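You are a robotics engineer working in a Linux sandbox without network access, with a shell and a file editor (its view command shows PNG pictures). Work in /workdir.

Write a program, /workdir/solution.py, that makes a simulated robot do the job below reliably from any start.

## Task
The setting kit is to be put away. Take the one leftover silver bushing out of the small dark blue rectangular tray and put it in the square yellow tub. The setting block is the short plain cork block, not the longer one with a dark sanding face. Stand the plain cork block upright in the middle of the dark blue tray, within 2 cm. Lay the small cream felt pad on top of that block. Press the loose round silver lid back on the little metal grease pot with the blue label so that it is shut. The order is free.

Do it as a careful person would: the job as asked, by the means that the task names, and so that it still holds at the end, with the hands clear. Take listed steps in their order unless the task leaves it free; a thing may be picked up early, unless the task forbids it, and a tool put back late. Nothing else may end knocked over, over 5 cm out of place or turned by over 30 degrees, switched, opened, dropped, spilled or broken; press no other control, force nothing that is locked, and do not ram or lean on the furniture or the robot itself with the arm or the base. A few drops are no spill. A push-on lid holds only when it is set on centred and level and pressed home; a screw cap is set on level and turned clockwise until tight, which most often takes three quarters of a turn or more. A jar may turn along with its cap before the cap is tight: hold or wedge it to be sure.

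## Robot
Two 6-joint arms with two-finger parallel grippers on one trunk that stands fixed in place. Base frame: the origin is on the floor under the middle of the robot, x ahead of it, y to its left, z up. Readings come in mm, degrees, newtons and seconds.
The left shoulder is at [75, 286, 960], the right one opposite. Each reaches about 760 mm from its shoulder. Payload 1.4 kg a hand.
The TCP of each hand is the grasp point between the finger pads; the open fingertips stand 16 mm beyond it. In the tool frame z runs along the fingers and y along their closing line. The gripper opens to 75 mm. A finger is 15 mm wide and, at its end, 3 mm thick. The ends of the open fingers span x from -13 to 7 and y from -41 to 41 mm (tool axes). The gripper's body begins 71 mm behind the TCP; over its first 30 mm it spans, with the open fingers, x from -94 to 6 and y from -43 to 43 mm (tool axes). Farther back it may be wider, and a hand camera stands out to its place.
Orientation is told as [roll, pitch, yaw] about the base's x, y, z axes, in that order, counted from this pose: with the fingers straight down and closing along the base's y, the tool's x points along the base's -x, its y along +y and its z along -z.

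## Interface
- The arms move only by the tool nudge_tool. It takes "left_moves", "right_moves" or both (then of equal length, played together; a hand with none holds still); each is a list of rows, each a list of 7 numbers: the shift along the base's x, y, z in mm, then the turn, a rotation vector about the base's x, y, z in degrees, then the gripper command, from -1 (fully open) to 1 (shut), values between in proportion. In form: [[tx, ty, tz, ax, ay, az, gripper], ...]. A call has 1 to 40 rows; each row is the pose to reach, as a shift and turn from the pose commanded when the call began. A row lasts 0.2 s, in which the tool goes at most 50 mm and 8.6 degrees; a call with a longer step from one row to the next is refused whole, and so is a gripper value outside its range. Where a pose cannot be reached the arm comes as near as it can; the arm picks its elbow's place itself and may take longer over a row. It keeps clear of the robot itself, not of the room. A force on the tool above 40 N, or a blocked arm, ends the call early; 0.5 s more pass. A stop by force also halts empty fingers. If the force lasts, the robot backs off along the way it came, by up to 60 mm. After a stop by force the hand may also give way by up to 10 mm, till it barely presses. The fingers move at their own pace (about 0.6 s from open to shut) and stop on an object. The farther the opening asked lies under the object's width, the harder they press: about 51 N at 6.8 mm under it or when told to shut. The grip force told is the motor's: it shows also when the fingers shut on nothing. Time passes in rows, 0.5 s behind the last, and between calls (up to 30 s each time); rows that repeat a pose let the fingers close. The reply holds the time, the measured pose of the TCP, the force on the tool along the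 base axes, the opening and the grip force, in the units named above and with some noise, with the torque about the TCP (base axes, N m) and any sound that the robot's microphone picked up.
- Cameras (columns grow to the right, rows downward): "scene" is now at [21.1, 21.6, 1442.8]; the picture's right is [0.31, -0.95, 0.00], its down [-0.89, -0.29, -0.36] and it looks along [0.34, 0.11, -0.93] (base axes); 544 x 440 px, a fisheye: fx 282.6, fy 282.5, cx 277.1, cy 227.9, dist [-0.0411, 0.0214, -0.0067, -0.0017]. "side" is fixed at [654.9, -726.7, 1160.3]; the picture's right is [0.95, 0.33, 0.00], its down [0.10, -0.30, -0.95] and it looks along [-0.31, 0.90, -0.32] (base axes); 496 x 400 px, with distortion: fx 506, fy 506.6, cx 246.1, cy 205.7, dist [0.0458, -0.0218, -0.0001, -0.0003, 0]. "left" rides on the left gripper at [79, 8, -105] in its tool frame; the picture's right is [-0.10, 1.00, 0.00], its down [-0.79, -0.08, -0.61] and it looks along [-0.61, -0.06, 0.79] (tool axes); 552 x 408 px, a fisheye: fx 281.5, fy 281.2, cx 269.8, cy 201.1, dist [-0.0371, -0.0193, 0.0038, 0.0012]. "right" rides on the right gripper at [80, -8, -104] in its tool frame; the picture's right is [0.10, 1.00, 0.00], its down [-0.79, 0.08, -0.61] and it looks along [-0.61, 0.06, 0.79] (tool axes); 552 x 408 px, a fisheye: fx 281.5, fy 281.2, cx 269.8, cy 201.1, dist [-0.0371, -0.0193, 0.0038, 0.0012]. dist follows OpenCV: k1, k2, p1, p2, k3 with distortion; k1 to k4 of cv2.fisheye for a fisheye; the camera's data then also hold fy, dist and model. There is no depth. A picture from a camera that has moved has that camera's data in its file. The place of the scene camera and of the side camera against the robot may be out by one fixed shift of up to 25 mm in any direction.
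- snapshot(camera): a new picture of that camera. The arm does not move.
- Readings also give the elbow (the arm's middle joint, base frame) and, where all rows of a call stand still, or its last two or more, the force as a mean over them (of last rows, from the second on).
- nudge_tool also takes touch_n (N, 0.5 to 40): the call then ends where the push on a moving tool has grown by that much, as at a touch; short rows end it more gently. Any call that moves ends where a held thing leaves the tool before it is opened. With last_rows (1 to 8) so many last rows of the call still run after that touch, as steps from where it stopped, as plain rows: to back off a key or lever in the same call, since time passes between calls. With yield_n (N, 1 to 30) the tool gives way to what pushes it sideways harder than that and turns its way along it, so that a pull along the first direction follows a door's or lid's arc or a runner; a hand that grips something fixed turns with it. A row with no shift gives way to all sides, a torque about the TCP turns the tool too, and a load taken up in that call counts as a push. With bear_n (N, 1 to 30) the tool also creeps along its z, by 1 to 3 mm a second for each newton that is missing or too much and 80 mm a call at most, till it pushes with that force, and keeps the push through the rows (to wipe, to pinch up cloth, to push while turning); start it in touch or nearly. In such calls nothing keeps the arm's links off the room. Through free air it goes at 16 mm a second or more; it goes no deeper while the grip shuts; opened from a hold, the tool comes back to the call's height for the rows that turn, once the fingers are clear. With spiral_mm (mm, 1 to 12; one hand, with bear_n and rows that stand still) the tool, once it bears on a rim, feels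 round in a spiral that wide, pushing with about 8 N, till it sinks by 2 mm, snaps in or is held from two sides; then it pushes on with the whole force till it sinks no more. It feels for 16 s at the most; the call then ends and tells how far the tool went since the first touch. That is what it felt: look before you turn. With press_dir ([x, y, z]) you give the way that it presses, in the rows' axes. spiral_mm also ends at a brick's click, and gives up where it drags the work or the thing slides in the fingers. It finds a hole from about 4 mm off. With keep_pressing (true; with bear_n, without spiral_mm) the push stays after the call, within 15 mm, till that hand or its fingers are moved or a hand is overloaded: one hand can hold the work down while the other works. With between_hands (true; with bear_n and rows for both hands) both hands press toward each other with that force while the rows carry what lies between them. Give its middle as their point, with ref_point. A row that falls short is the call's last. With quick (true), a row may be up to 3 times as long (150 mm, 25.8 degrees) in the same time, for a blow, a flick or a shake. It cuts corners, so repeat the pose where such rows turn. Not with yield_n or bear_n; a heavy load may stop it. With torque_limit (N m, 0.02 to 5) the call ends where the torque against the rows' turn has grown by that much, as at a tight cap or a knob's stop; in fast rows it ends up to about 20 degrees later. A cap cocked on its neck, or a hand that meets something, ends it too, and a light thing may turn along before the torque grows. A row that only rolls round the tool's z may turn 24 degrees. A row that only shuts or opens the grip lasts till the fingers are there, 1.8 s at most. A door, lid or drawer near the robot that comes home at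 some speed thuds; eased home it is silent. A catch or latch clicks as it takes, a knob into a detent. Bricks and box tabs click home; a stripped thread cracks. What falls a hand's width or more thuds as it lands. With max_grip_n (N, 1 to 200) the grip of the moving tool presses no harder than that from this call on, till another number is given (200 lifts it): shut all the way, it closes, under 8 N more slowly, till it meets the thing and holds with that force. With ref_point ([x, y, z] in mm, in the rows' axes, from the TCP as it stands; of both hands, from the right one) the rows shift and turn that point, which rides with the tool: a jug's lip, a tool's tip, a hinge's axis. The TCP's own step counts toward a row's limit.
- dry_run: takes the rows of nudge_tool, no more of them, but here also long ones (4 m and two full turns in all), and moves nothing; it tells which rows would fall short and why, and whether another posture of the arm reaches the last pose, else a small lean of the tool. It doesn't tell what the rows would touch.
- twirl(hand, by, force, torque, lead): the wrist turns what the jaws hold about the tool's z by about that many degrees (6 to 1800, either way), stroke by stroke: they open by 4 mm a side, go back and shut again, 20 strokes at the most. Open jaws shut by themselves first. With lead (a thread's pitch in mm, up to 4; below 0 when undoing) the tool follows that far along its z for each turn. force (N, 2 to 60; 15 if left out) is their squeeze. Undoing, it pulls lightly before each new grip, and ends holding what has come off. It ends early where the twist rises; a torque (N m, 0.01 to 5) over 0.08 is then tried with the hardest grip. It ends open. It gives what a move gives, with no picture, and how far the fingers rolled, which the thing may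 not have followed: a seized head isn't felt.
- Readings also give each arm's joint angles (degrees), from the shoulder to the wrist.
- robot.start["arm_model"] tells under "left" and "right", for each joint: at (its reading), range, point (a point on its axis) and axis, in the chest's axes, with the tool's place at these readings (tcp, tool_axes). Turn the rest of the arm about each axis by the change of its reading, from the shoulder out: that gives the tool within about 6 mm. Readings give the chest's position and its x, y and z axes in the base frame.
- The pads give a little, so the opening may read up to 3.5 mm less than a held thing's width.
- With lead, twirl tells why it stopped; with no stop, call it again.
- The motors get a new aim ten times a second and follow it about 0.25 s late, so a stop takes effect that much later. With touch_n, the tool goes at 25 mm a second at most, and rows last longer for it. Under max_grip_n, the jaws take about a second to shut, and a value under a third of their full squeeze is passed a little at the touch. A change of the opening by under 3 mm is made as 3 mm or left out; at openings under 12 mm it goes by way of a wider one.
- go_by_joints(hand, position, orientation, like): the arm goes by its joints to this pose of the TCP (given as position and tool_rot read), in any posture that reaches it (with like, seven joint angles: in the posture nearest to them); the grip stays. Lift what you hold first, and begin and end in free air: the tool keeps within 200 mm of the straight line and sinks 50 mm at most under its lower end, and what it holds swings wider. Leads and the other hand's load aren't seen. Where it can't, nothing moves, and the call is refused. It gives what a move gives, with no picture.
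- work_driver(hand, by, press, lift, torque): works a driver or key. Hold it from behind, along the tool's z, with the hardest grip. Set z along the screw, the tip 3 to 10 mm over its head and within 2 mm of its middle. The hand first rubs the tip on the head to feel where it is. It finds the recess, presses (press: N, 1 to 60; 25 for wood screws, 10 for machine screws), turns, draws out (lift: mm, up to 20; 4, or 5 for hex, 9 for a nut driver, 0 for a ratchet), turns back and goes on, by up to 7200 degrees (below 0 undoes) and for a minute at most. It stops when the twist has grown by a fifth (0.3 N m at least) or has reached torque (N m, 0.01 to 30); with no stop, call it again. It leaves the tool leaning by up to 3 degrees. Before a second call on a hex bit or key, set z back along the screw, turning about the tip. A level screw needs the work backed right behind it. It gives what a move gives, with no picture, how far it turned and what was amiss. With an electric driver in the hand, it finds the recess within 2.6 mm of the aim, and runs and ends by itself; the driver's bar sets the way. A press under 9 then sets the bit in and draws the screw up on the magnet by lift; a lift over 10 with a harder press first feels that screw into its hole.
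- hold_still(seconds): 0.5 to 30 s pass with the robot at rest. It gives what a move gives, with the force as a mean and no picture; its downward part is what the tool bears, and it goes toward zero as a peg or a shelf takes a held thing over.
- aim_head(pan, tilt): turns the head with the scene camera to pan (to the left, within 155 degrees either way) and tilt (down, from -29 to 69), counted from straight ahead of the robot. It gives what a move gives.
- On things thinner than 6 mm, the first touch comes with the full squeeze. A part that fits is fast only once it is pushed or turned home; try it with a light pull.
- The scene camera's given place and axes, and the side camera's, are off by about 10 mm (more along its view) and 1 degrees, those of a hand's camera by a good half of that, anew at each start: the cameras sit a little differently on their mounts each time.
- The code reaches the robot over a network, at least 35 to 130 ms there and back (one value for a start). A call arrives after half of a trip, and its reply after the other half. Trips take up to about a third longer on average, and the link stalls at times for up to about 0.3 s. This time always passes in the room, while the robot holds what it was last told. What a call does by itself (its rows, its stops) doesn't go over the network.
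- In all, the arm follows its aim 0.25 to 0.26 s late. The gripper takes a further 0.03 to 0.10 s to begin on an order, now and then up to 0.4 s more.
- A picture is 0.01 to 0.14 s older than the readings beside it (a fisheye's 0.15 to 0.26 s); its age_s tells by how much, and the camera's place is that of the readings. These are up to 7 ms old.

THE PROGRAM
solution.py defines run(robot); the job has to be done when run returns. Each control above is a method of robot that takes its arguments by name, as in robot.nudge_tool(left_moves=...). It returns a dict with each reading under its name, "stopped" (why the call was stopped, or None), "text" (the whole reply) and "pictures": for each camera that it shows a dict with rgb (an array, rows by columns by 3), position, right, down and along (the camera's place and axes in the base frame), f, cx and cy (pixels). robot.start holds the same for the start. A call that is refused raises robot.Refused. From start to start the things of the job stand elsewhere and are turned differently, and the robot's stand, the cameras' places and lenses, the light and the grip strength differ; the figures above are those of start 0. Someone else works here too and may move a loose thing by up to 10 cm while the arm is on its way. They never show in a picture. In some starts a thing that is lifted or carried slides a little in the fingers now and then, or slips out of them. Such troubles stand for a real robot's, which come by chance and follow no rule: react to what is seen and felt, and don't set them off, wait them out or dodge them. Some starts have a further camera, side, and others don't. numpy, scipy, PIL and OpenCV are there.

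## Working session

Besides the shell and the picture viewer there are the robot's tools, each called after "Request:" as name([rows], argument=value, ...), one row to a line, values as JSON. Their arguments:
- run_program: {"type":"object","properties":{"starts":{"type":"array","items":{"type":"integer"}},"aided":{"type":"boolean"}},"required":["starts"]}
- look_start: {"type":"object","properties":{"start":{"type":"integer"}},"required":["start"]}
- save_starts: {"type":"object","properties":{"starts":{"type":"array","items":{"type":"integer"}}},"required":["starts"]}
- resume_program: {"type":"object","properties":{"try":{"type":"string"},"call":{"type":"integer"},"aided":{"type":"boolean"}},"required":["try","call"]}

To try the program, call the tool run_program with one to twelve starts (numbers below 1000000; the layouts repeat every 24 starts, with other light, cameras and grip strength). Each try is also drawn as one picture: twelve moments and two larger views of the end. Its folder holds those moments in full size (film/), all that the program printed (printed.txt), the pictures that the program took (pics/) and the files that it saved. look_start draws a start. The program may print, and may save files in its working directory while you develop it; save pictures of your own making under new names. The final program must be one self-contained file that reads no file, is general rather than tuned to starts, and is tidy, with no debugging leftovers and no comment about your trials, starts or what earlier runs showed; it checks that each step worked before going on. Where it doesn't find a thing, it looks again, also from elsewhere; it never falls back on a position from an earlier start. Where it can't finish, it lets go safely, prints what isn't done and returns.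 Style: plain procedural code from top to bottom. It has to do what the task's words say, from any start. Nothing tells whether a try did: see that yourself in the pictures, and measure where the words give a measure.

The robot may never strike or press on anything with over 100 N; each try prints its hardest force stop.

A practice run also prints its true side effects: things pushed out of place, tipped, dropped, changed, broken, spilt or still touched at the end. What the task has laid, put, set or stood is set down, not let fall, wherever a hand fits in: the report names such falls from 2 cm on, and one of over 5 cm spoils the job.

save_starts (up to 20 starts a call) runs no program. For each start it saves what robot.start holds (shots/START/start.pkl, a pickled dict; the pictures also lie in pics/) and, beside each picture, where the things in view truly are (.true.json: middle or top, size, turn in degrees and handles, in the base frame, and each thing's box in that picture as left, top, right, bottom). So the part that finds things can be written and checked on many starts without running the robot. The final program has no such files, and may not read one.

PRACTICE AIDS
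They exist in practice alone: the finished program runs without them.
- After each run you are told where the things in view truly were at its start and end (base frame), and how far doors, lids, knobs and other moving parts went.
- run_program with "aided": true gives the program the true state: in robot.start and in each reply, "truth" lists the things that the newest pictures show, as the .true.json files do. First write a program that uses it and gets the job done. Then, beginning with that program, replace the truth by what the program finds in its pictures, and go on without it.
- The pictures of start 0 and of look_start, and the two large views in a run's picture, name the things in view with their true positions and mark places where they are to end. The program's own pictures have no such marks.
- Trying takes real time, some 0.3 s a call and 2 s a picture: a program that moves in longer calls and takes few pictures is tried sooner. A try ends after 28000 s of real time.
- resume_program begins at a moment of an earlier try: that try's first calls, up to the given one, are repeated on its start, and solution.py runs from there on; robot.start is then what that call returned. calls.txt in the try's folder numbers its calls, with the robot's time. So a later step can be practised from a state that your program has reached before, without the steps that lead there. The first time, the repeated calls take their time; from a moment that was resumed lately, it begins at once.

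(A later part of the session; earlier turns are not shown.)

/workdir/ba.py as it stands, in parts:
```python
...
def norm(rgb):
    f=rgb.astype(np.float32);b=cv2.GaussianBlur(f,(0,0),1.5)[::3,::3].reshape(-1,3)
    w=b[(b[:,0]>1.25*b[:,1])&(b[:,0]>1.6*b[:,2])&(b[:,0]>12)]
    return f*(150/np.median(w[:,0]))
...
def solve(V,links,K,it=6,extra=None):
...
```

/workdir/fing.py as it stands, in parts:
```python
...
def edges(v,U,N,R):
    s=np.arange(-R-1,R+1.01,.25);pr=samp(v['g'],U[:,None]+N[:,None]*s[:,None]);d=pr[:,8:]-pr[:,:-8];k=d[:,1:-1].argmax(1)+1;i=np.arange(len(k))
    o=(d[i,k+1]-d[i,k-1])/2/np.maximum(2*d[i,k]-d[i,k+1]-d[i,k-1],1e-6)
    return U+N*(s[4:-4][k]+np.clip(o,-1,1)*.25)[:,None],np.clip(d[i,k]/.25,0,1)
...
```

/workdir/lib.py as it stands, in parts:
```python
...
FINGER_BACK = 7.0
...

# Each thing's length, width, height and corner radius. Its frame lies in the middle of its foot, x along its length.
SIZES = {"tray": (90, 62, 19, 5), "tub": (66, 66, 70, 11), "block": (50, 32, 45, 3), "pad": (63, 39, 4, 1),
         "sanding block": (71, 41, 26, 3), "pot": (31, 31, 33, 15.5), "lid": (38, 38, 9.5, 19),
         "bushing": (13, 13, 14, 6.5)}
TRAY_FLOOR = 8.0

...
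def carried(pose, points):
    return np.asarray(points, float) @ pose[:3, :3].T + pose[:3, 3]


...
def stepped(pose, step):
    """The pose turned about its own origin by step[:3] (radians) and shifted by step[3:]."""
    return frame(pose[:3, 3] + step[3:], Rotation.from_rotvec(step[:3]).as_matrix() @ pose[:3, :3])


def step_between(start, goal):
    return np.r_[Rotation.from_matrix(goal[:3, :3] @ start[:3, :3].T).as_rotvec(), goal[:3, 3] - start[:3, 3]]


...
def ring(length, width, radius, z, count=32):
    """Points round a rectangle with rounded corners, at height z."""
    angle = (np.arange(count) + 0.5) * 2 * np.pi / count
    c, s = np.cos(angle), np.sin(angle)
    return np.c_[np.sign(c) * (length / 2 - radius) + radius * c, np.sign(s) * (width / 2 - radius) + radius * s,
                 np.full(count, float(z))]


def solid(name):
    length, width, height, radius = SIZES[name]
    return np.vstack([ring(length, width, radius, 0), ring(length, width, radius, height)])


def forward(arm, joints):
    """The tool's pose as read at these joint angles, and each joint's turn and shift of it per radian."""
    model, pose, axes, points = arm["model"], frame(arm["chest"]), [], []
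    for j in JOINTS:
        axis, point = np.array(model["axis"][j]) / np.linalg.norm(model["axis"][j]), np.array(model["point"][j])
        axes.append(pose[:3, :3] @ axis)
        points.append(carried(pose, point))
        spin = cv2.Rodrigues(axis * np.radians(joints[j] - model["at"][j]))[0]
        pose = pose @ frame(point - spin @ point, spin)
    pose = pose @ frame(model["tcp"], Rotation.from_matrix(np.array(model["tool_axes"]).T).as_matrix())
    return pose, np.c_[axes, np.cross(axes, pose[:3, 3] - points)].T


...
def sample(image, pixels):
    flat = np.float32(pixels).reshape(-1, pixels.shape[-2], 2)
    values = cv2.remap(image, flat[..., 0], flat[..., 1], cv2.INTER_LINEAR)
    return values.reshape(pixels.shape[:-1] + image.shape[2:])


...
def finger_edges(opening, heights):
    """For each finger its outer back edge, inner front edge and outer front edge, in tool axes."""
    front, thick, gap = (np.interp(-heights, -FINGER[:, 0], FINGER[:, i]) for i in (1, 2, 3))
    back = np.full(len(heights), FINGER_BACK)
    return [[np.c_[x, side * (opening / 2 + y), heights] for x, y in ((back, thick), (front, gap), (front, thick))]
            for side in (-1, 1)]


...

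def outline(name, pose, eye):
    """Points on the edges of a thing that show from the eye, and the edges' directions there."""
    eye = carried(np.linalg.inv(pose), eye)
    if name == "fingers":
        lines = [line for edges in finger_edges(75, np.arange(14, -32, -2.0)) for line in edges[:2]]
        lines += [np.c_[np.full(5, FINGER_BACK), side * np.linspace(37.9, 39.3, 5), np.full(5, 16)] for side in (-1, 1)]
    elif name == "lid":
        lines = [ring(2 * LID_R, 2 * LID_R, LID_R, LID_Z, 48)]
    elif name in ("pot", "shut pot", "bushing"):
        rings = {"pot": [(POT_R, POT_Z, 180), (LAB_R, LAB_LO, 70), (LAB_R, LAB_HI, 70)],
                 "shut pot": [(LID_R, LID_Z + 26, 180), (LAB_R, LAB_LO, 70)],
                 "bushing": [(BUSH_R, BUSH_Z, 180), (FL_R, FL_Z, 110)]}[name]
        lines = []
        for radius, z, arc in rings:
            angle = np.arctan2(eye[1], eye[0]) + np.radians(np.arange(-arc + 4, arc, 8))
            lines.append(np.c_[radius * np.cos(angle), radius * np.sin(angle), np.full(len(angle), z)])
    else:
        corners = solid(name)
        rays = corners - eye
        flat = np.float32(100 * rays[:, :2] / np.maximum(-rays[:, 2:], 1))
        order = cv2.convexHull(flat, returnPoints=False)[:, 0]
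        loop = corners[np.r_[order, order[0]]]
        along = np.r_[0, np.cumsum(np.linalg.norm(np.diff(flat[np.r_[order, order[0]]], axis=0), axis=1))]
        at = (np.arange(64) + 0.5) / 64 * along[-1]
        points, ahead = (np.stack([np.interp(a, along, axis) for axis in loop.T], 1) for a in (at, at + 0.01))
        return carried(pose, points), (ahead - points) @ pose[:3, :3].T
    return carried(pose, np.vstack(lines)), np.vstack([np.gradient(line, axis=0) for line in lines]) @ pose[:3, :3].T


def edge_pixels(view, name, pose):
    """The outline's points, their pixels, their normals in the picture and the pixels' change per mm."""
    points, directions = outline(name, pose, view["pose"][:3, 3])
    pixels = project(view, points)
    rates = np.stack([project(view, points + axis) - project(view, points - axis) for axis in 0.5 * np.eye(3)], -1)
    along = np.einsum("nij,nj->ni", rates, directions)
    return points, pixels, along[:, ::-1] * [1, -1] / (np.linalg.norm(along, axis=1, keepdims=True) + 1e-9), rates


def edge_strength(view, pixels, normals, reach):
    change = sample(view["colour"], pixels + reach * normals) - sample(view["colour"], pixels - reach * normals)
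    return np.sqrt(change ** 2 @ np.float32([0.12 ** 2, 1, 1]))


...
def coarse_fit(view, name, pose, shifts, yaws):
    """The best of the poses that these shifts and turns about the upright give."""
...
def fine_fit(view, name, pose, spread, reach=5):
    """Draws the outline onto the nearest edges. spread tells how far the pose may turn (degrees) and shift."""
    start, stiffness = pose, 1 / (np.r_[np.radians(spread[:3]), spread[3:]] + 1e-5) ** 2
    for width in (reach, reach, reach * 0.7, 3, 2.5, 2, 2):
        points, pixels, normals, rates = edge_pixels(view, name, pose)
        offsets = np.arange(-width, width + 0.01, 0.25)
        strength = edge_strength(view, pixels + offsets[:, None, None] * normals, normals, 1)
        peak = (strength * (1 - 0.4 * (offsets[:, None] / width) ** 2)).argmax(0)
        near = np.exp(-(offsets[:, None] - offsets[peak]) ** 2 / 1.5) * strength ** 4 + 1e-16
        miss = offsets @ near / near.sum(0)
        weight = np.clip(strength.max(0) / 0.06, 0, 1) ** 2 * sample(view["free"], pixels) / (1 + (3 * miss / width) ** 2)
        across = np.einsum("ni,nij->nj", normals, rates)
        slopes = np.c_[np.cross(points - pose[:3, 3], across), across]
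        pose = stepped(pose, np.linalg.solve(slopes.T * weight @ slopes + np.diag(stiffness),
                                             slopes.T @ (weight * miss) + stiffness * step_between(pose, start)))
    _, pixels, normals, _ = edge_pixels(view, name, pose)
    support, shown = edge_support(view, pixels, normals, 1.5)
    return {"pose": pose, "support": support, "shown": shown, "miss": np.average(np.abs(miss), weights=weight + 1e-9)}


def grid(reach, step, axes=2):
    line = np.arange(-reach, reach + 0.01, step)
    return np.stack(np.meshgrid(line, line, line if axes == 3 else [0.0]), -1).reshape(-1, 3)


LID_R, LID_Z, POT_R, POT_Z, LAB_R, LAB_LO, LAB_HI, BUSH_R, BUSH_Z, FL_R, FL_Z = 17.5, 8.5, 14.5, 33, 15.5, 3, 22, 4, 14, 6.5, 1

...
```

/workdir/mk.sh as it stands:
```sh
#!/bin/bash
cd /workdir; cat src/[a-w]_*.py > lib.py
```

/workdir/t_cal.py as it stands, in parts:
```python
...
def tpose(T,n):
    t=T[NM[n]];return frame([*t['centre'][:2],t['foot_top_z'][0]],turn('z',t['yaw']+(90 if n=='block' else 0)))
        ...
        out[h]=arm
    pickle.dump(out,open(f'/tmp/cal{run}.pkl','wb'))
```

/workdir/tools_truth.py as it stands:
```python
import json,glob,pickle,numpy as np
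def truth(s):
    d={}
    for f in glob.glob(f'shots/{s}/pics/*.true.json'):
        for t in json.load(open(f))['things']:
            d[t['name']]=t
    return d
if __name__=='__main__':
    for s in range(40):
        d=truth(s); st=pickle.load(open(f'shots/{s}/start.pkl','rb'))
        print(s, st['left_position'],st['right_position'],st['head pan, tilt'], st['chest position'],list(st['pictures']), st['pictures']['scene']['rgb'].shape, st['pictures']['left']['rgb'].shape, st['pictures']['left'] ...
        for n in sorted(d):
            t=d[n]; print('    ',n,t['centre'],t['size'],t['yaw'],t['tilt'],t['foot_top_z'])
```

View /tmp/m1.png

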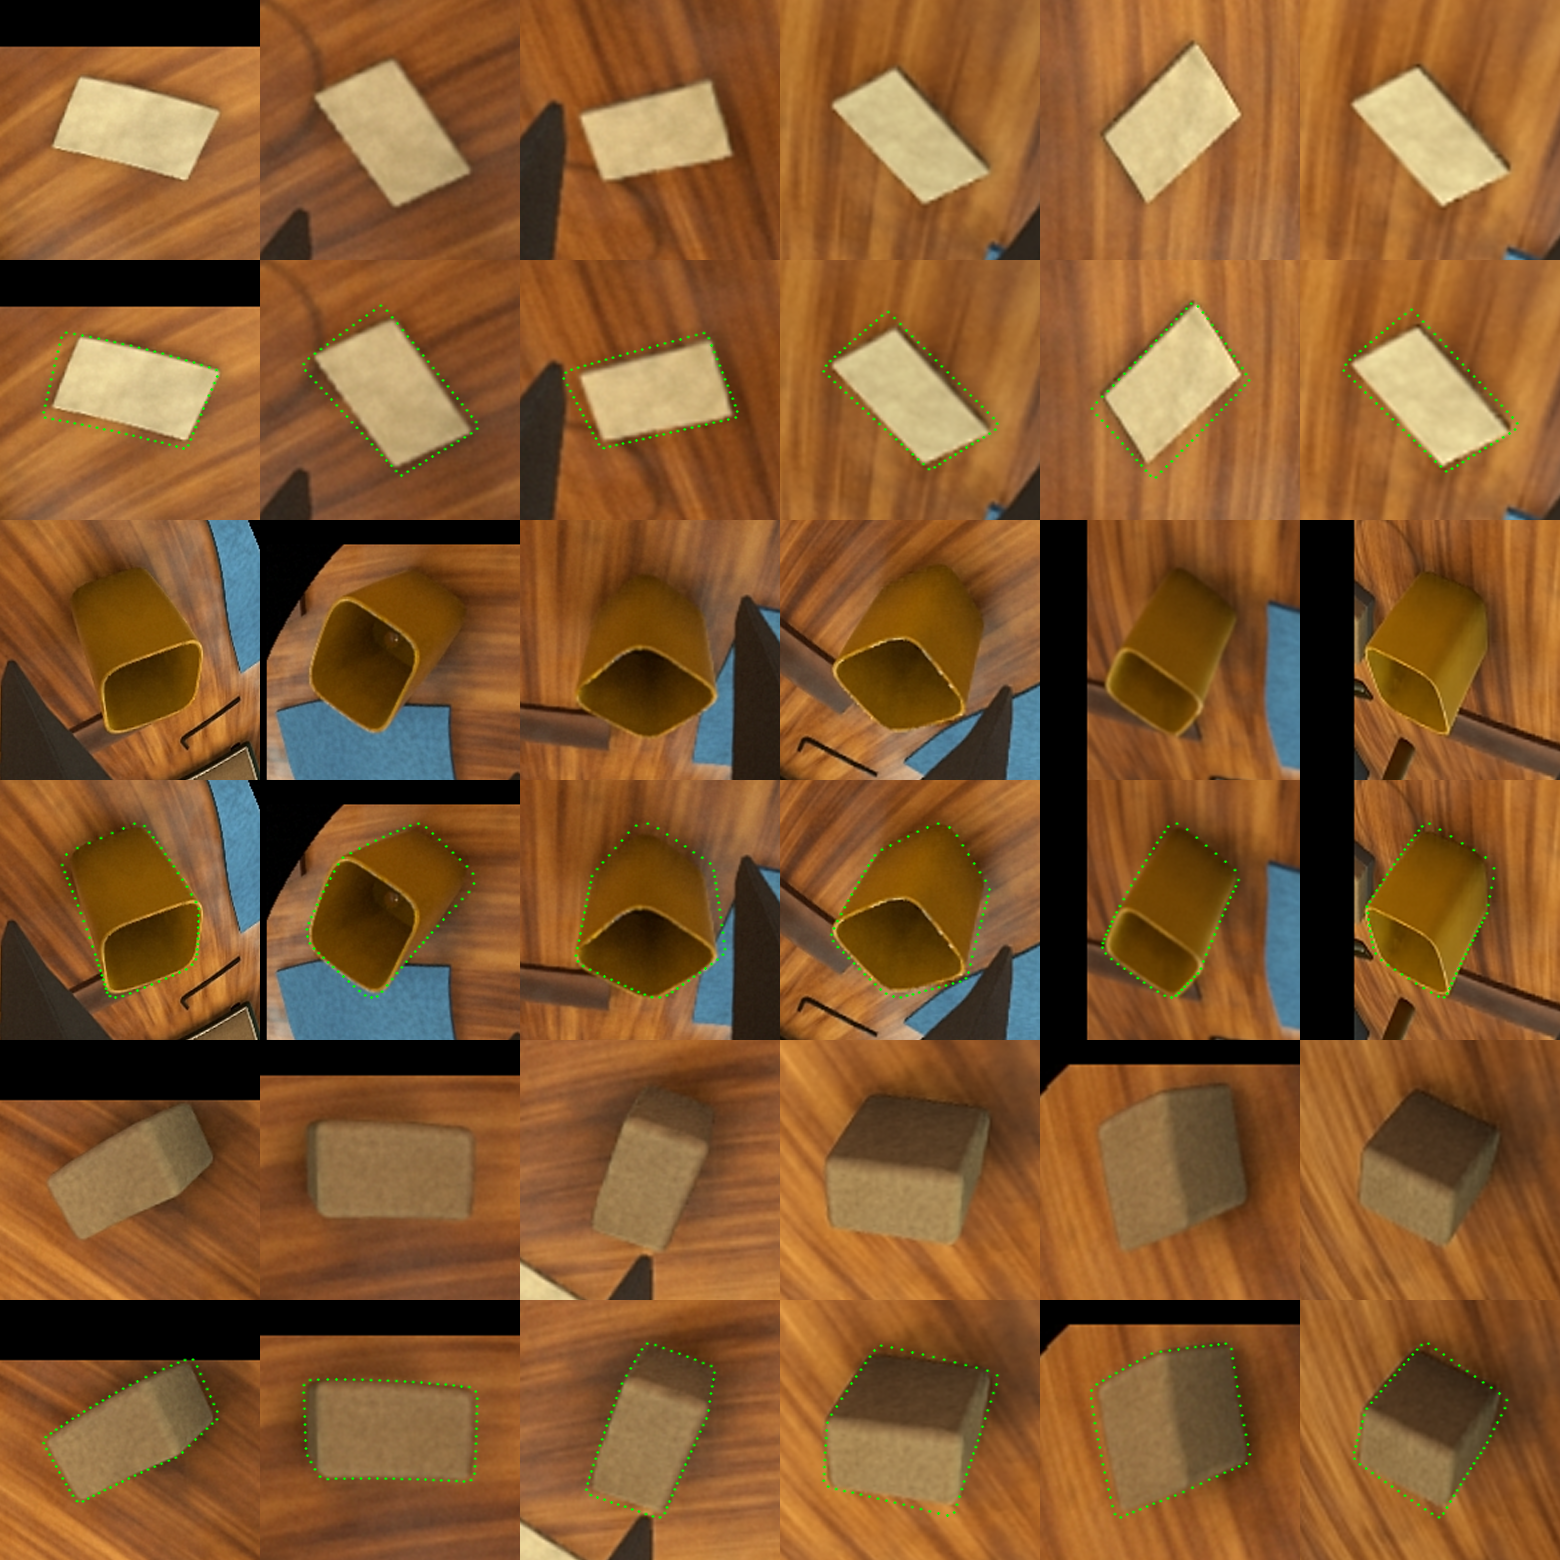

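View /tmp/m.png

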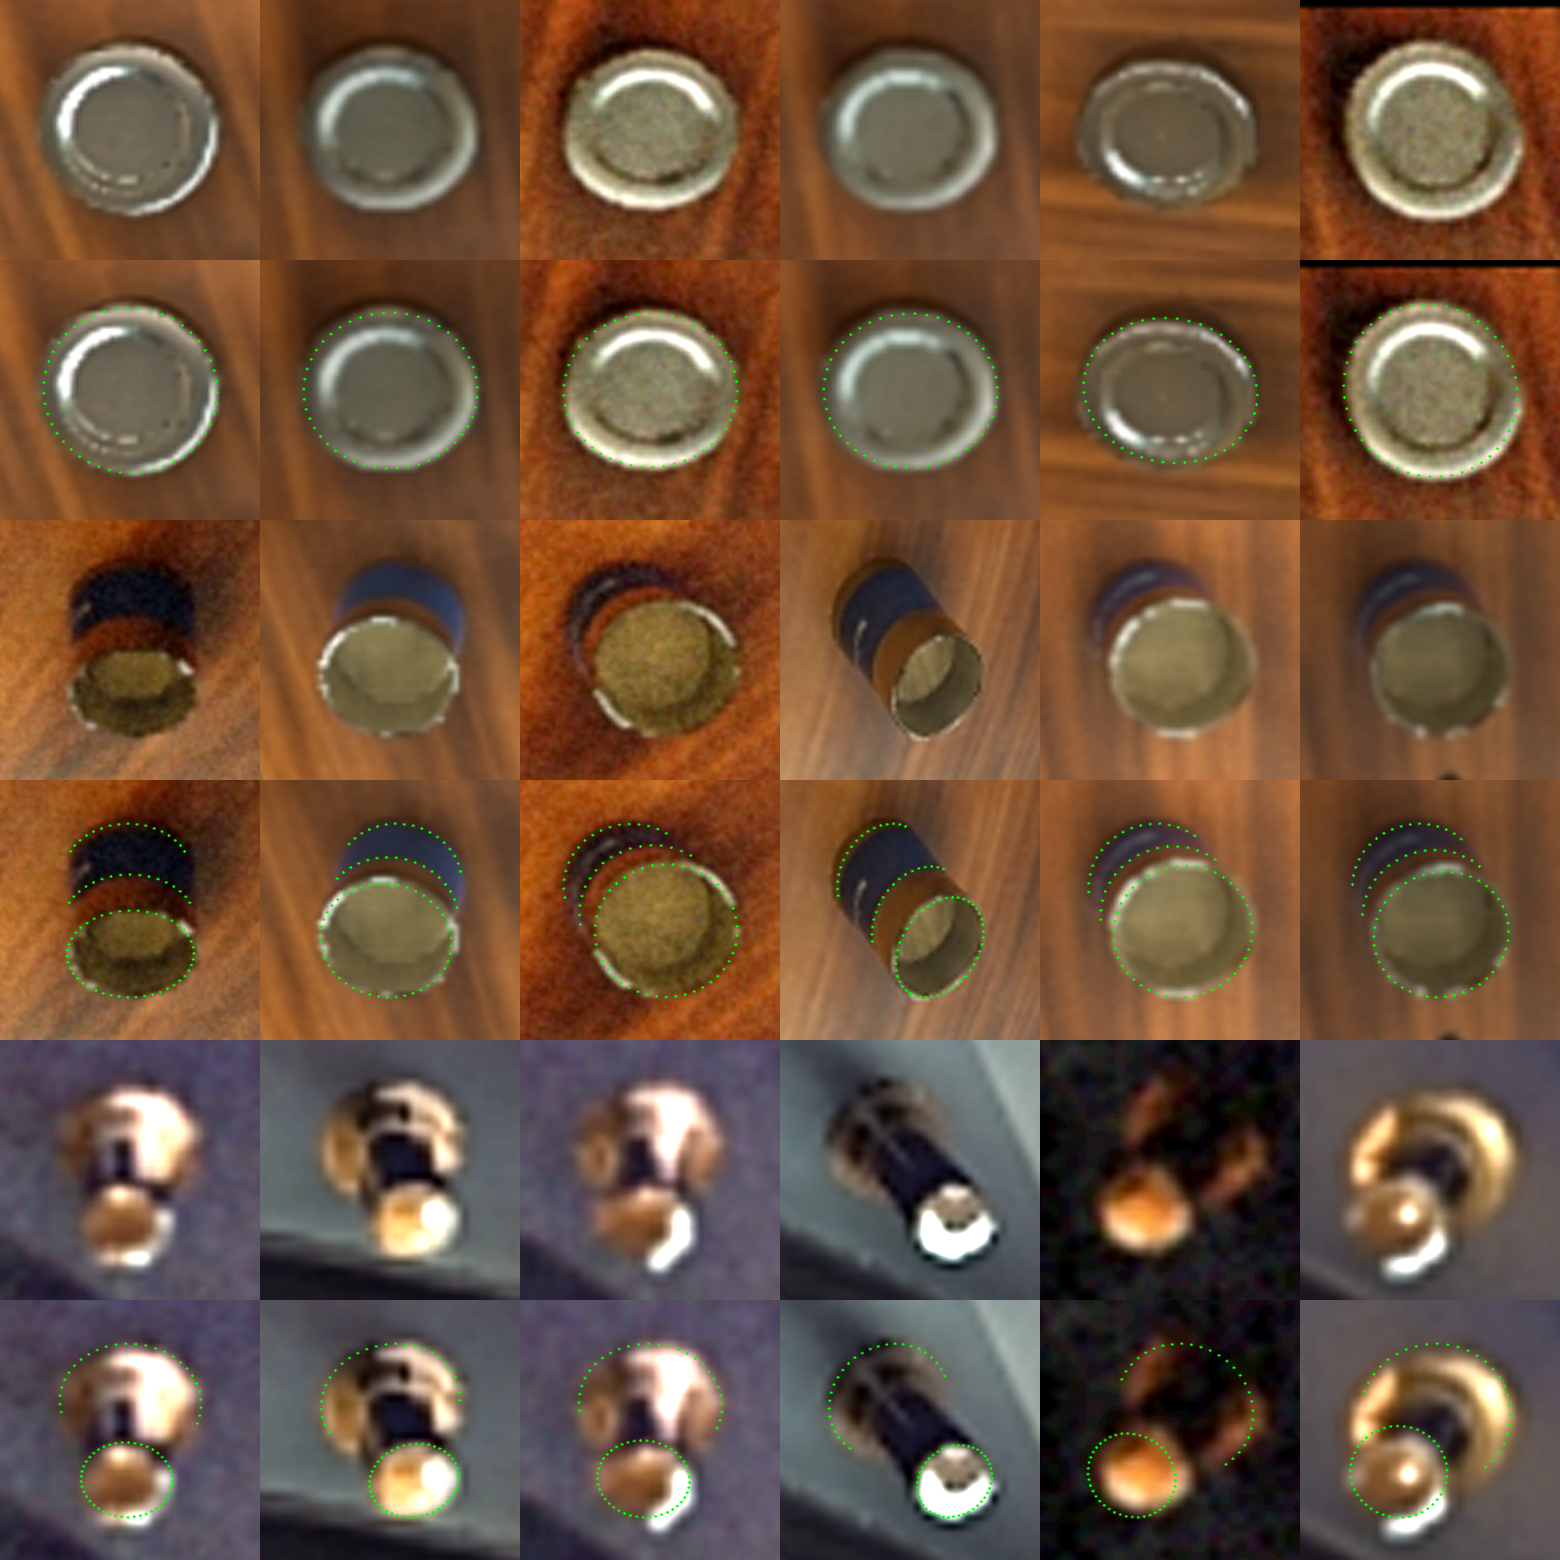

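```bash
cd /workdir; export OMP_NUM_THREADS=1; python3 - <<'E'
s=open('src/a_geo.py').read()
old=s[s.index("# Each thing's length"):s.index('TRAY_FLOOR = 8.0')]
new='''# Each thing as rings (length, width, corner radius, height) from its foot up; x runs along its length.
SHAPES = {"tray": [(88, 60, 5, 0), (90, 62, 5, 19)], "tub": [(58, 58, 12, 1), (65, 65, 12, 70)],
          "block": [(48, 30, 3, 1), (48, 30, 3, 44)], "pad": [(60, 35, 0.5, 0), (60, 35, 0.5, 4)],
          "sanding block": [(70, 40, 3, 1), (70, 40, 3, 25)],
          "pot": [(31, 31, 15.5, 3), (31, 31, 15.5, 22), (29, 29, 14.5, 33)],
          "lid": [(35, 35, 17.5, 0), (35, 35, 17.5, 8.5)], "bushing": [(13, 13, 6.5, 1), (8, 8, 4, 14)]}
'''
s=s.replace(old,new)
old=s[s.index('def solid'):s.index('def forward')]
new='''def solid(name):
    return np.vstack([ring(*size) for size in SHAPES[name]])


def spaced(loop, count):
    """So many points at even steps round a closed line."""
    loop = np.vstack([loop, loop[0]])
    along = np.r_[0, np.cumsum(np.linalg.norm(np.diff(loop, axis=0), axis=1))]
    return np.stack([np.interp((np.arange(count) + 0.5) / count * along[-1], along, axis) for axis in loop.T], 1)


'''
s=s.replace(old,new)
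open('src/a_geo.py','w').write(s)
s=open('src/b_see.py').read()
old=s[s.index('def outline'):s.index('def edge_pixels')]
new='''def outline(name, pose, eye):
    """Points on the edges of a thing that show from the eye, and the edges' directions there."""
    eye, lines = carried(np.linalg.inv(pose), eye), []
    if name == "fingers":
        lines += [line for edges in finger_edges(75, np.arange(14, -32, -2.0)) for line in edges[:2]]
        lines += [np.c_[np.full(5, FINGER_BACK), side * np.linspace(37.9, 39.3, 5), np.full(5, 16)] for side in (-1, 1)]
    if name in ("tray", "tub", "block", "sanding block"):
        corners = solid(name)
        flat = np.float32(100 * (corners - eye)[:, :2] / np.maximum((eye - corners)[:, 2:], 1))
        lines.append(spaced(corners[cv2.convexHull(flat, returnPoints=False)[:, 0]], 72))
    if name in ("tub", "pad", "pot", "lid", "bushing"):
        lines.append(spaced(ring(*SHAPES[name][-1]), 48))
    if name in ("pot", "bushing"):
        angle = np.arctan2(eye[1], eye[0]) + np.linspace(-1, 1, 18) * (1.2 if name == "pot" else 1.8)
        lines += [np.c_[r * np.cos(angle), r * np.sin(angle), np.full(18, z)] for _, _, r, z in SHAPES[name][:-1]]
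    return carried(pose, np.vstack(lines)), np.vstack([np.gradient(line, axis=0) for line in lines]) @ pose[:3, :3].T


'''
s=s.replace(old,new)
s=s[:s.index('LID_R, LID_Z, POT_R')]
open('src/b_see.py','w').write(s)
E
./mk.sh
cat > t_shape.py <<'E'
import pickle,sys,numpy as np,lib
from lib import *
from t_cal import tpose,truth
np.set_printoptions(precision=2,suppress=True,linewidth=200)
def meas(v,n,pose,width):
    points,pixels,normals,rates=edge_pixels(v,n,pose)
    offsets=np.arange(-width,width+.01,.25)
    strength=edge_strength(v,pixels+offsets[:,None,None]*normals,normals,1)
    peak=(strength*(1-.4*(offsets[:,None]/width)**2)).argmax(0)
    near=np.exp(-(offsets[:,None]-offsets[peak])**2/1.5)*strength**4+1e-16
    miss=offsets@near/near.sum(0)
    w=np.clip(strength.max(0)/.06,0,1)**2*sample(v['free'],pixels)/(1+(3*miss/width)**2)
    return pixels,normals,miss,w
PAR={'tray':(lambda p:[(p[0],p[1],p[2],p[3]),(p[4],p[5],p[2],p[6])],[88,60,5,1,90,62,19]),
 'tub':(lambda p:[(p[0],p[0],p[1],p[2]),(p[3],p[3],p[4],p[5])],[58,12,1,65,12,70]),
 'block':(lambda p:[(p[0],p[1],p[2],p[3]),(p[0],p[1],p[2],p[4])],[48,30,3,1,44]),
 'pad':(lambda p:[(p[0],p[1],.5,0),(p[0],p[1],.5,p[2])],[60,35,4]),
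 'pot':(lambda p:[(2*p[0],2*p[0],p[0],p[1]),(2*p[0],2*p[0],p[0],p[2]),(2*p[3],2*p[3],p[3],p[4])],[15.5,3,22,14.5,33]),
 'lid':(lambda p:[(2*p[0],2*p[0],p[0],0),(2*p[0],2*p[0],p[0],p[1])],[17.5,8.5]),
 'bushing':(lambda p:[(2*p[0],2*p[0],p[0],p[1]),(2*p[2],2*p[2],p[2],p[3])],[6.5,1,4,14]),
 'sanding block':(lambda p:[(p[0],p[1],p[2],p[3]),(p[0],p[1],p[2],p[4])],[70,40,3,1,25])}
G={n:[] for n in PAR}
for run in(2,12,15):
    C=pickle.load(open(f'/tmp/cal{run}.pkl','rb'));T=truth(run)
    for h,arm in C.items():
        for v in arm['views']:
            for k in('terms','twists'):v.pop(k)
        for n in PAR:
            try:p=tpose(T,n)
            except KeyError: continue
            V=[];P=[]
            for v in arm['views']:
                u=edge_pixels(v,n,p)[1]
                if sample(v['free'],u).mean()<.9 or np.linalg.norm(v['pose'][:3,3]-p[:3,3])>(330 if n!='bushing' else 260): continue
                f=fine_fit(v,n,coarse_fit(v,n,p,grid(16,1.5),[-4,0,4]),[0,0,10,10,10,0]);V.append(v);P.append(step_between(p,f['pose']))
            if len(V)>2: G[n].append([V,stepped(p,np.median(P,0)),p])
for n,(f,p0) in PAR.items():
    p=np.array(p0,float);g=G[n]
    if not g: continue
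    for width in(4,4,3,3,2,2):
        lib.SHAPES[n]=f(p);N=len(p)+3*len(g);H=np.zeros((N,N));b=np.zeros(N);res=[]
        for i,(V,pose,_) in enumerate(g):
            for v in V:
                lib.SHAPES[n]=f(p);u,nr,miss,w=meas(v,n,pose,width);J=[]
                for e in np.eye(len(p)):
                    lib.SHAPES[n]=f(p+.02*e);u2=edge_pixels(v,n,pose)[1];d=u2-u
                    d[np.linalg.norm(d,axis=1)>.5]=0;J.append((d*nr).sum(1)/.02)
                lib.SHAPES[n]=f(p);pts,_,_,rates=edge_pixels(v,n,pose);ac=np.einsum('ni,nij->nj',nr,rates)
                J=np.c_[np.array(J).T,np.cross(pts-pose[:3,3],ac)[:,2],ac[:,:2]];idx=np.r_[:len(p),len(p)+3*i:len(p)+3*i+3]
                H[np.ix_(idx,idx)]+=J.T*w@J;b[idx]+=J.T@(w*miss);res+=list(miss[w>.2])
        pr=np.r_[np.full(len(p),10.),np.tile([100,.01,.01],len(g))]
        d=np.linalg.solve(H+np.diag(pr),b-pr*np.r_[p-p0,np.zeros(3*len(g))]);p+=d[:len(p)]
        for i in range(len(g)): g[i][1]=stepped(g[i][1],np.r_[0,0,d[len(p)+3*i:len(p)+3*i+3],0])
    lib.SHAPES[n]=f(p)
    print(n,sum(len(x[0]) for x in g),p,np.std(res))
    for V,pose,t in g:
        F=[fine_fit(v,n,pose,[0,0,10,10,10,0]) for v in V];E=np.array([step_between(pose,x['pose'])[2:5]*[57,1,1] for x in F]);S=[x['support'] for x in F]
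        print('    ',len(V),step_between(t,pose)[2:5]*[57,1,1],E.std(0),np.round([np.min(S),np.median(S)],2))
E
python3 t_shape.py
```

```text
tray 62 [85.64 57.32  5.74  2.18 89.57 61.77 16.29] 0.5248316091478836
     12 [-0.68  3.59  4.99] [0.21 0.09 0.29] [1. 1.]
     5 [-1.3  -2.1  -0.15] [0.27 0.11 0.19] [1. 1.]
     3 [0.41 2.05 9.15] [0.37 0.02 0.11] [1. 1.]
     19 [0.47 3.92 9.95] [0.77 0.66 0.53] [0.98 1.  ]
     17 [ 0.25  2.56 -3.65] [0.21 0.25 0.23] [1. 1.]
     6 [-1.58 -0.19 -1.72] [0.17 0.25 0.14] [1. 1.]
tub 15 [59.24 11.82  0.52 64.02 13.21 69.15] 0.48073876559331036
     9 [-1.2   3.41  3.  ] [0.72 0.35 0.21] [0.86 0.89]
     6 [0.09 2.08 8.21] [0.96 0.14 0.23] [0.88 0.91]
block 24 [48.77 30.96  3.13  2.08 43.04] 0.40002000860773623
     5 [-0.7   1.96  4.47] [0.21 0.13 0.07] [1. 1.]
     12 [-0.34  1.35  8.67] [0.81 0.23 0.19] [0.5  0.74]
     7 [-0.03  6.73 -3.26] [0.3  0.33 0.19] [0.99 1.  ]
pad 36 [59.03 35.9   3.45] 0.4543349483095806
     12 [-4.5   1.17  4.38] [0.33 0.1  0.28] [1. 1.]
     13 [-5.06  0.57  9.09] [0.12 0.12 0.07] [0.97 0.99]
     11 [-3.9   3.26 -1.12] [0.17 0.13 0.08] [0.81 1.  ]
pot 44 [14.8   3.76 22.19 15.63 32.88] 0.48132410368758893
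     14 [14.84  0.99 -1.04] [0.88 0.16 0.27] [0.92 0.98]
     3 [-1.38  2.22 10.64] [0.18 0.05 0.12] [0.88 0.94]
     17 [7.5  2.06 8.51] [0.99 0.23 0.22] [0.79 0.96]
     10 [17.07  4.56 -2.99] [0.78 0.21 0.17] [0.96 0.98]
lid 44 [18.62  7.66] 0.4410089958739415
     18 [-1.74  1.01 -0.59] [0.22 0.18 0.27] [1. 1.]
     9 [-8.48  1.34 10.08] [0.48 0.23 0.15] [1. 1.]
     17 [-3.61  4.3  -1.71] [0.3  0.25 0.18] [1. 1.]
bushing 30 [ 6.78  0.73  3.88 13.58] 0.531377832618358
     13 [1.05 3.21 4.51] [0.57 0.47 0.34] [0.81 0.92]
     3 [-2.19  4.53 10.54] [0.27 0.43 0.69] [0.93 0.98]
     11 [ 6.83  2.2  -3.94] [0.23 0.24 0.21] [0.83 0.99]
     3 [ 3.15 -1.93 -2.21] [0.07 0.67 0.18] [0.92 0.94]
sanding block 3 [69.82 39.84  3.    1.16 24.72] 0.5109870064448926
     3 [-0.21  1.19  2.59] [0.16 0.08 0.14] [0.96 0.96]
```

```bash
cd /workdir; python3 - <<'E'
s=open('src/a_geo.py').read()
old=s[s.index("SHAPES = {"):s.index('TRAY_FLOOR = 8.0')]
new='''SHAPES = {"tray": [(85.5, 57.5, 5.5, 2), (89.5, 62, 5.5, 16.5)], "tub": [(59, 59, 12, 0.5), (64, 64, 13, 69)],
          "block": [(49, 31, 3, 2), (49, 31, 3, 43)], "pad": [(59, 36, 0.5, 0), (59, 36, 0.5, 3.5)],
          "sanding block": [(70, 40, 3, 1), (70, 40, 3, 25)],
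          "pot": [(29.6, 29.6, 14.8, 3.8), (29.6, 29.6, 14.8, 22.2), (31.2, 31.2, 15.6, 33)],
          "lid": [(37.2, 37.2, 18.6, 0), (37.2, 37.2, 18.6, 7.7)],
          "bushing": [(13.4, 13.4, 6.7, 0.7), (7.8, 7.8, 3.9, 13.6)]}
'''
s=s.replace(old,new)
open('src/a_geo.py','w').write(s)
E
./mk.sh; head -90 runs/004_start2/printed.txt; python3 - <<'E'
import pickle
L=pickle.load(open('/workdir/runs/004_start2/log.pkl','rb'))
print(L[0][1]['arm_model']['right']); print(L[0][1]['text'][:3000])
E
```

```text
right 0 1 [-1.  -0.7  1. ] [-0.2, -0.5, 0.0] [-5.1, -0.4, -0.2]
right 0 1 [-0.2 -0.8  1.9] [-0.2, -0.6, -0.1] [-6.0, 0.1, -1.3]
right 0 1 [-0.6 -0.7  1.6] [-0.2, -0.6, -0.1] [-4.2, -1.1, -0.5]
right 0 1 [-0.2 -0.7  1.7] [-0.2, -0.6, 0.0] [-4.2, 0.2, -0.9]
right 0 2 [-0.6 -0.6  1.2] [-0.2, -0.5, 0.0] [-5.0, -0.2, 0.0]
right 0 2 [ 0.1 -0.2  1.3] [-0.2, -0.5, 0.0] [-3.4, -0.7, -1.1]
right 0 -2 [ 2.3 -0.1  1.5] [-0.2, -0.6, 0.0] [-0.6, 0.0, 0.7]
right 0 -2 [ 2.1 -0.1 -0.3] [-0.3, -0.2, 0.1] [2.7, 0.2, 0.5]
right 0 -2 [ 1.6 -0.6 -1.7] [-0.3, 0.3, 0.0] [3.8, 0.4, -0.4]
right 0 -2 [ 0.2 -0.6 -2.4] [-0.4, 0.6, 0.1] [3.5, 0.6, -1.0]
right 0 -4 [-0.1 -1.1 -1.7] [-0.4, 0.5, 0.1] [5.2, 0.8, 0.0]
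right 0 -4 [ 0.2 -1.  -1.9] [-0.4, 0.6, 0.2] [5.0, 1.3, 0.2]
right 0 4 [-2.6 -1.4 -1.1] [-0.3, 0.4, 0.1] [-1.9, -0.5, -0.9]
right 0 4 [-0.8 -0.5  1.6] [-0.2, -0.5, 0.1] [-3.7, -0.9, -0.2]
right 1 1 [-0.7 -1.5  1.6] [-0.2, -0.5, 0.1] [-4.7, -0.6, -0.8]
right 1 1 [-0.8 -1.7  1.6] [-0.2, -0.5, 0.2] [-3.6, -0.6, -1.9]
right 1 1 [-0.7 -2.2  1.5] [-0.2, -0.5, 0.2] [-2.9, -0.9, 0.1]
right 1 1 [-1.2 -1.6  1.3] [-0.2, -0.5, 0.2] [-3.2, -1.2, 0.3]
right 1 2 [-0.4 -1.6  1.3] [-0.2, -0.5, 0.2] [-3.4, -0.3, -0.8]
right 1 2 [-0.6 -2.2  1.2] [-0.2, -0.5, 0.2] [-3.5, -1.0, -0.7]
right 1 -2 [-0.1 -0.7  1.2] [-0.2, -0.5, 0.2] [-3.3, -0.9, -0.3]
right 1 -2 [0.  0.5 1.3] [-0.2, -0.5, 0.1] [-3.2, -0.5, 0.6]
right 1 -2 [0.4 1.2 1.3] [-0.2, -0.5, 0.0] [-2.6, 0.0, -0.5]
right 1 -2 [0.7 1.1 1.5] [-0.2, -0.5, 0.0] [-0.8, 0.6, 0.1]
right 1 -4 [1.2 1.  1.4] [-0.2, -0.5, 0.0] [0.4, 1.2, -0.2]
right 1 -4 [1.8 0.6 1.5] [-0.2, -0.5, 0.0] [1.0, 1.4, 0.0]
right 1 4 [ 1.4 -1.6  1.4] [-0.2, -0.5, 0.2] [0.3, 0.0, 0.4]
right 1 4 [ 1.  -2.1  1.5] [-0.2, -0.5, 0.3] [-0.1, -0.1, 1.0]
right 2 1 [ 0.7 -2.1  0.7] [-0.2, -0.5, 0.3] [0.4, 0.1, -0.2]
right 2 1 [-0.2 -2.  -0.5] [-0.2, -0.2, 0.3] [-1.6, 0.2, -0.9]
right 2 1 [-0.1 -2.  -1.5] [-0.2, -0.2, 0.3] [-1.9, -1.0, -0.1]
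right 2 1 [-0.9 -2.3 -1.4] [-0.3, 0.0, 0.3] [-2.4, -0.7, -0.9]
right 2 2 [-0.7 -2.2 -2.3] [-0.3, 0.0, 0.3] [-1.7, -0.7, -0.9]
right 2 2 [-0.8 -2.  -2.4] [-0.3, 0.1, 0.3] [-2.2, 0.0, -1.4]
right 2 -2 [-0.5 -2.  -0.5] [-0.3, 0.0, 0.3] [-1.0, -0.3, 0.2]
right 2 -2 [ 0.3 -2.   1.2] [-0.3, -0.1, 0.3] [0.8, -0.5, 1.4]
right 2 -2 [ 0.  -2.   1.7] [-0.2, -0.1, 0.3] [1.6, -0.4, 0.4]
right 2 -2 [ 0.6 -2.   3.4] [-0.2, -0.3, 0.3] [1.1, -0.6, 1.0]
right 2 -4 [ 1.2 -1.8  4.2] [-0.2, -0.6, 0.3] [1.3, -0.2, 1.1]
right 2 -4 [ 0.9 -1.8  4.7] [-0.2, -0.6, 0.3] [-0.5, -0.2, 0.7]
right 2 4 [ 0.3 -2.2  1.3] [-0.2, -0.4, 0.3] [-5.1, -1.0, -0.4]
right 2 4 [-1.2 -1.8 -1.1] [-0.2, -0.1, 0.3] [-2.4, -1.0, -1.7]
left 0 1 [-1.4 -2.2 -2.9] [-0.1, 0.7, -0.6] [1.6, -1.4, -0.6]
left 0 1 [-1.9 -2.1 -2.4] [-0.1, 0.6, -0.6] [3.0, -0.9, -0.5]
left 0 1 [-2.2 -2.  -2.3] [-0.1, 0.6, -0.6] [-2.4, -0.6, -1.5]
left 0 1 [-2.8 -2.  -2.2] [-0.1, 0.5, -0.6] [-3.1, -0.2, -0.6]
left 0 2 [-0.3 -1.2  0.6] [-0.2, -0.2, -0.4] [-3.6, -0.3, -0.5]
left 0 2 [-1.6 -1.7  0.4] [-0.2, -0.1, -0.4] [-4.2, 0.4, -0.7]
left 0 -2 [ 0.6 -1.6  0.6] [-0.2, -0.1, -0.4] [0.8, -0.5, 0.2]
left 0 -2 [ 0.9 -1.3 -0.4] [-0.2, 0.2, -0.4] [3.4, -0.6, 0.6]
left 0 -2 [ 0.4 -0.8 -1.6] [-0.1, 0.7, -0.4] [4.0, -0.9, 1.2]
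left 0 -2 [ 0.3 -0.9 -2.1] [-0.1, 0.9, -0.4] [4.0, -0.4, 1.1]
left 0 -4 [-0.1 -1.6 -2.4] [-0.1, 0.9, -0.5] [6.3, -0.2, 1.1]
left 0 -4 [-0.3 -0.2 -2.4] [-0.1, 0.6, -0.3] [4.3, -0.7, 0.5]
left 0 4 [-2.5 -0.3 -1.1] [-0.2, 0.3, -0.3] [-2.9, 0.4, -1.3]
left 0 4 [-0.7 -0.9  1.4] [-0.3, -0.6, -0.3] [-4.5, 0.3, -0.6]
left 1 1 [-0.5 -1.4  1.4] [-0.3, -0.6, -0.2] [-1.8, 0.6, 0.1]
left 1 1 [-1.2 -2.   1.7] [-0.3, -0.5, -0.2] [-3.7, 0.1, -0.8]
left 1 1 [-0.9 -2.1  1.8] [-0.3, -0.4, 0.0] [-3.9, -1.5, -0.3]
left 1 1 [-0.7 -1.8  1.8] [-0.3, -0.4, 0.1] [-3.4, -0.5, -0.9]
left 1 2 [-0.6 -2.3  1.4] [-0.3, -0.4, 0.1] [-1.0, -0.2, 0.1]
left 1 2 [-0.1 -1.6  1.6] [-0.3, -0.4, 0.1] [-1.3, -1.6, -0.1]
left 1 -2 [-0.7 -0.3  1.4] [-0.2, -0.4, 0.0] [-2.0, 0.4, 0.2]
left 1 -2 [-0.5  0.7  1.4] [-0.2, -0.3, -0.1] [-3.6, 0.7, -1.0]
left 1 -2 [-0.6  1.9  1.3] [-0.3, -0.4, 0.0] [-3.9, 1.2, -0.1]
left 1 -2 [-0.8  1.9  1.4] [-0.3, -0.4, -0.1] [-4.1, 1.0, -0.3]
left 1 -4 [-0.3  2.1  1.4] [-0.3, -0.4, -0.1] [-3.9, 0.8, -0.8]
left 1 -4 [-0.7  1.6  1.4] [-0.3, -0.4, -0.1] [-3.9, 1.0, -0.6]
left 1 4 [-0.3 -1.1  1.5] [-0.3, -0.5, 0.0] [1.3, -0.3, 0.2]
left 1 4 [-0.1 -2.5  1.2] [-0.3, -0.4, 0.1] [-4.1, -1.0, -1.0]
left 2 1 [-0.6 -2.5  0.4] [-0.3, -0.3, 0.1] [-2.7, -0.9, -0.6]
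left 2 1 [-1.2 -1.2  0.1] [-0.2, -0.1, 0.1] [-3.9, -0.3, -2.1]
left 2 1 [-1.4 -1.3 -0.8] [-0.2, -0.1, 0.1] [-2.6, -0.3, -1.0]
left 2 1 [-1.9 -1.2 -1.6] [-0.2, 0.0, 0.1] [-2.7, -0.3, -1.6]
left 2 2 [-2.1 -0.6 -2. ] [-0.2, 0.2, 0.1] [-1.6, -0.1, -1.1]
left 2 2 [-2.1 -1.  -2.7] [-0.2, 0.2, 0.1] [-1.6, -0.1, -1.1]
left 2 -2 [-1.8 -1.2 -0.8] [-0.2, 0.2, 0.1] [-2.0, -0.1, -0.8]
left 2 -2 [-0.8 -1.   1. ] [-0.2, -0.1, 0.1] [0.6, 0.7, 0.4]
left 2 -2 [ 0.8 -1.5  2.3] [-0.3, -0.4, 0.1] [0.8, -0.5, 1.3]
left 2 -2 [ 0.5 -1.1  2.6] [-0.3, -0.5, 0.1] [0.3, -0.8, 2.1]
left 2 -4 [ 1.  -1.3  4.1] [-0.3, -0.7, 0.1] [0.3, -0.6, 1.8]
left 2 -4 [ 1.3 -1.1  4.4] [-0.3, -0.7, 0.1] [0.2, 0.3, 1.5]
left 2 4 [ 0.7 -1.1  0.7] [-0.3, -0.5, 0.1] [-1.9, -0.5, -0.2]
left 2 4 [-2.  -0.6 -1.7] [-0.2, 0.1, 0.1] [-2.6, 0.2, -1.7]
{'at': [9.91, 5.29, 0.0, 89.49, 84.48, 89.47, 9.9], 'range': [[-148.0, 173.0], [-88.0, 118.0], [0.0, 0.0], [2.0, 175.0], [-88.0, 88.0], [2.0, 178.0], [-118.0, 118.0]], 'point': [[60.0, -300.0, -40.9], [79.7, -296.5, 0.0], [79.7, -296.5, 0.0], [103.7, -292.3, 262.9], [349.1, -249.5, 302.3], [389.0, -242.5, 228.8], [350.4, -248.9, 193.0]], 'axis': [[0.0, 0.0, 1.0], [-0.1721, 0.9851, 0.0], [0.0, 0.0, 0.0], [-0.1721, 0.9851, 0.0], [-0.1721, 0.9851, 0.0], [-0.985, -0.1721, -0.0129], [0.0111, 0.0114, -0.9999]], 'slides': [False, False, False, False, False, False, False], 'tcp': [307.9, -247.4, 61.5], 'tool_axes': [[-0.9999, -0.0001, -0.0111], [-0.0003, 0.9999, 0.0113], [0.0111, 0.0114, -0.9999]]}
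time: 0.0
left_position: [307.9, 300.1, 1022.8]
left_tool_rot: [0.4, -0.7, -0.6]
left_ft_force: [0.5, -0.6, 0.7]
left_moment: [-0.01, 0.02, 0.0]
left_gripper_width: 75.1
left_grip_force: 0.1
left_joint angles: [0.3, 4.3, 0.0, 90.3, 84.7, 90.4, -0.3]
left_elbow: [99.8, 300.2, 1223.1]
right_position: [307.8, -247.5, 1021.6]
right_tool_rot: [0.7, -0.6, 0.0]
right_ft_force: [-0.7, 0.1, 0.0]
right_moment: [0.02, 0.0, -0.01]
right_gripper_width: 75.1
right_grip_force: 0.0
right_joint angles: [9.9, 5.3, 0.0, 89.5, 84.5, 89.5, 9.9]
right_elbow: [104.0, -292.2, 1222.9]
chest position: [-0.0, 0.1, 959.8]
chest axes: [[1.0, -0.0002, 0.0], [0.0002, 1.0, 0.0], [0.0, 0.0, 1.0]]
head pan, tilt: [-7.8, 67.1]
```

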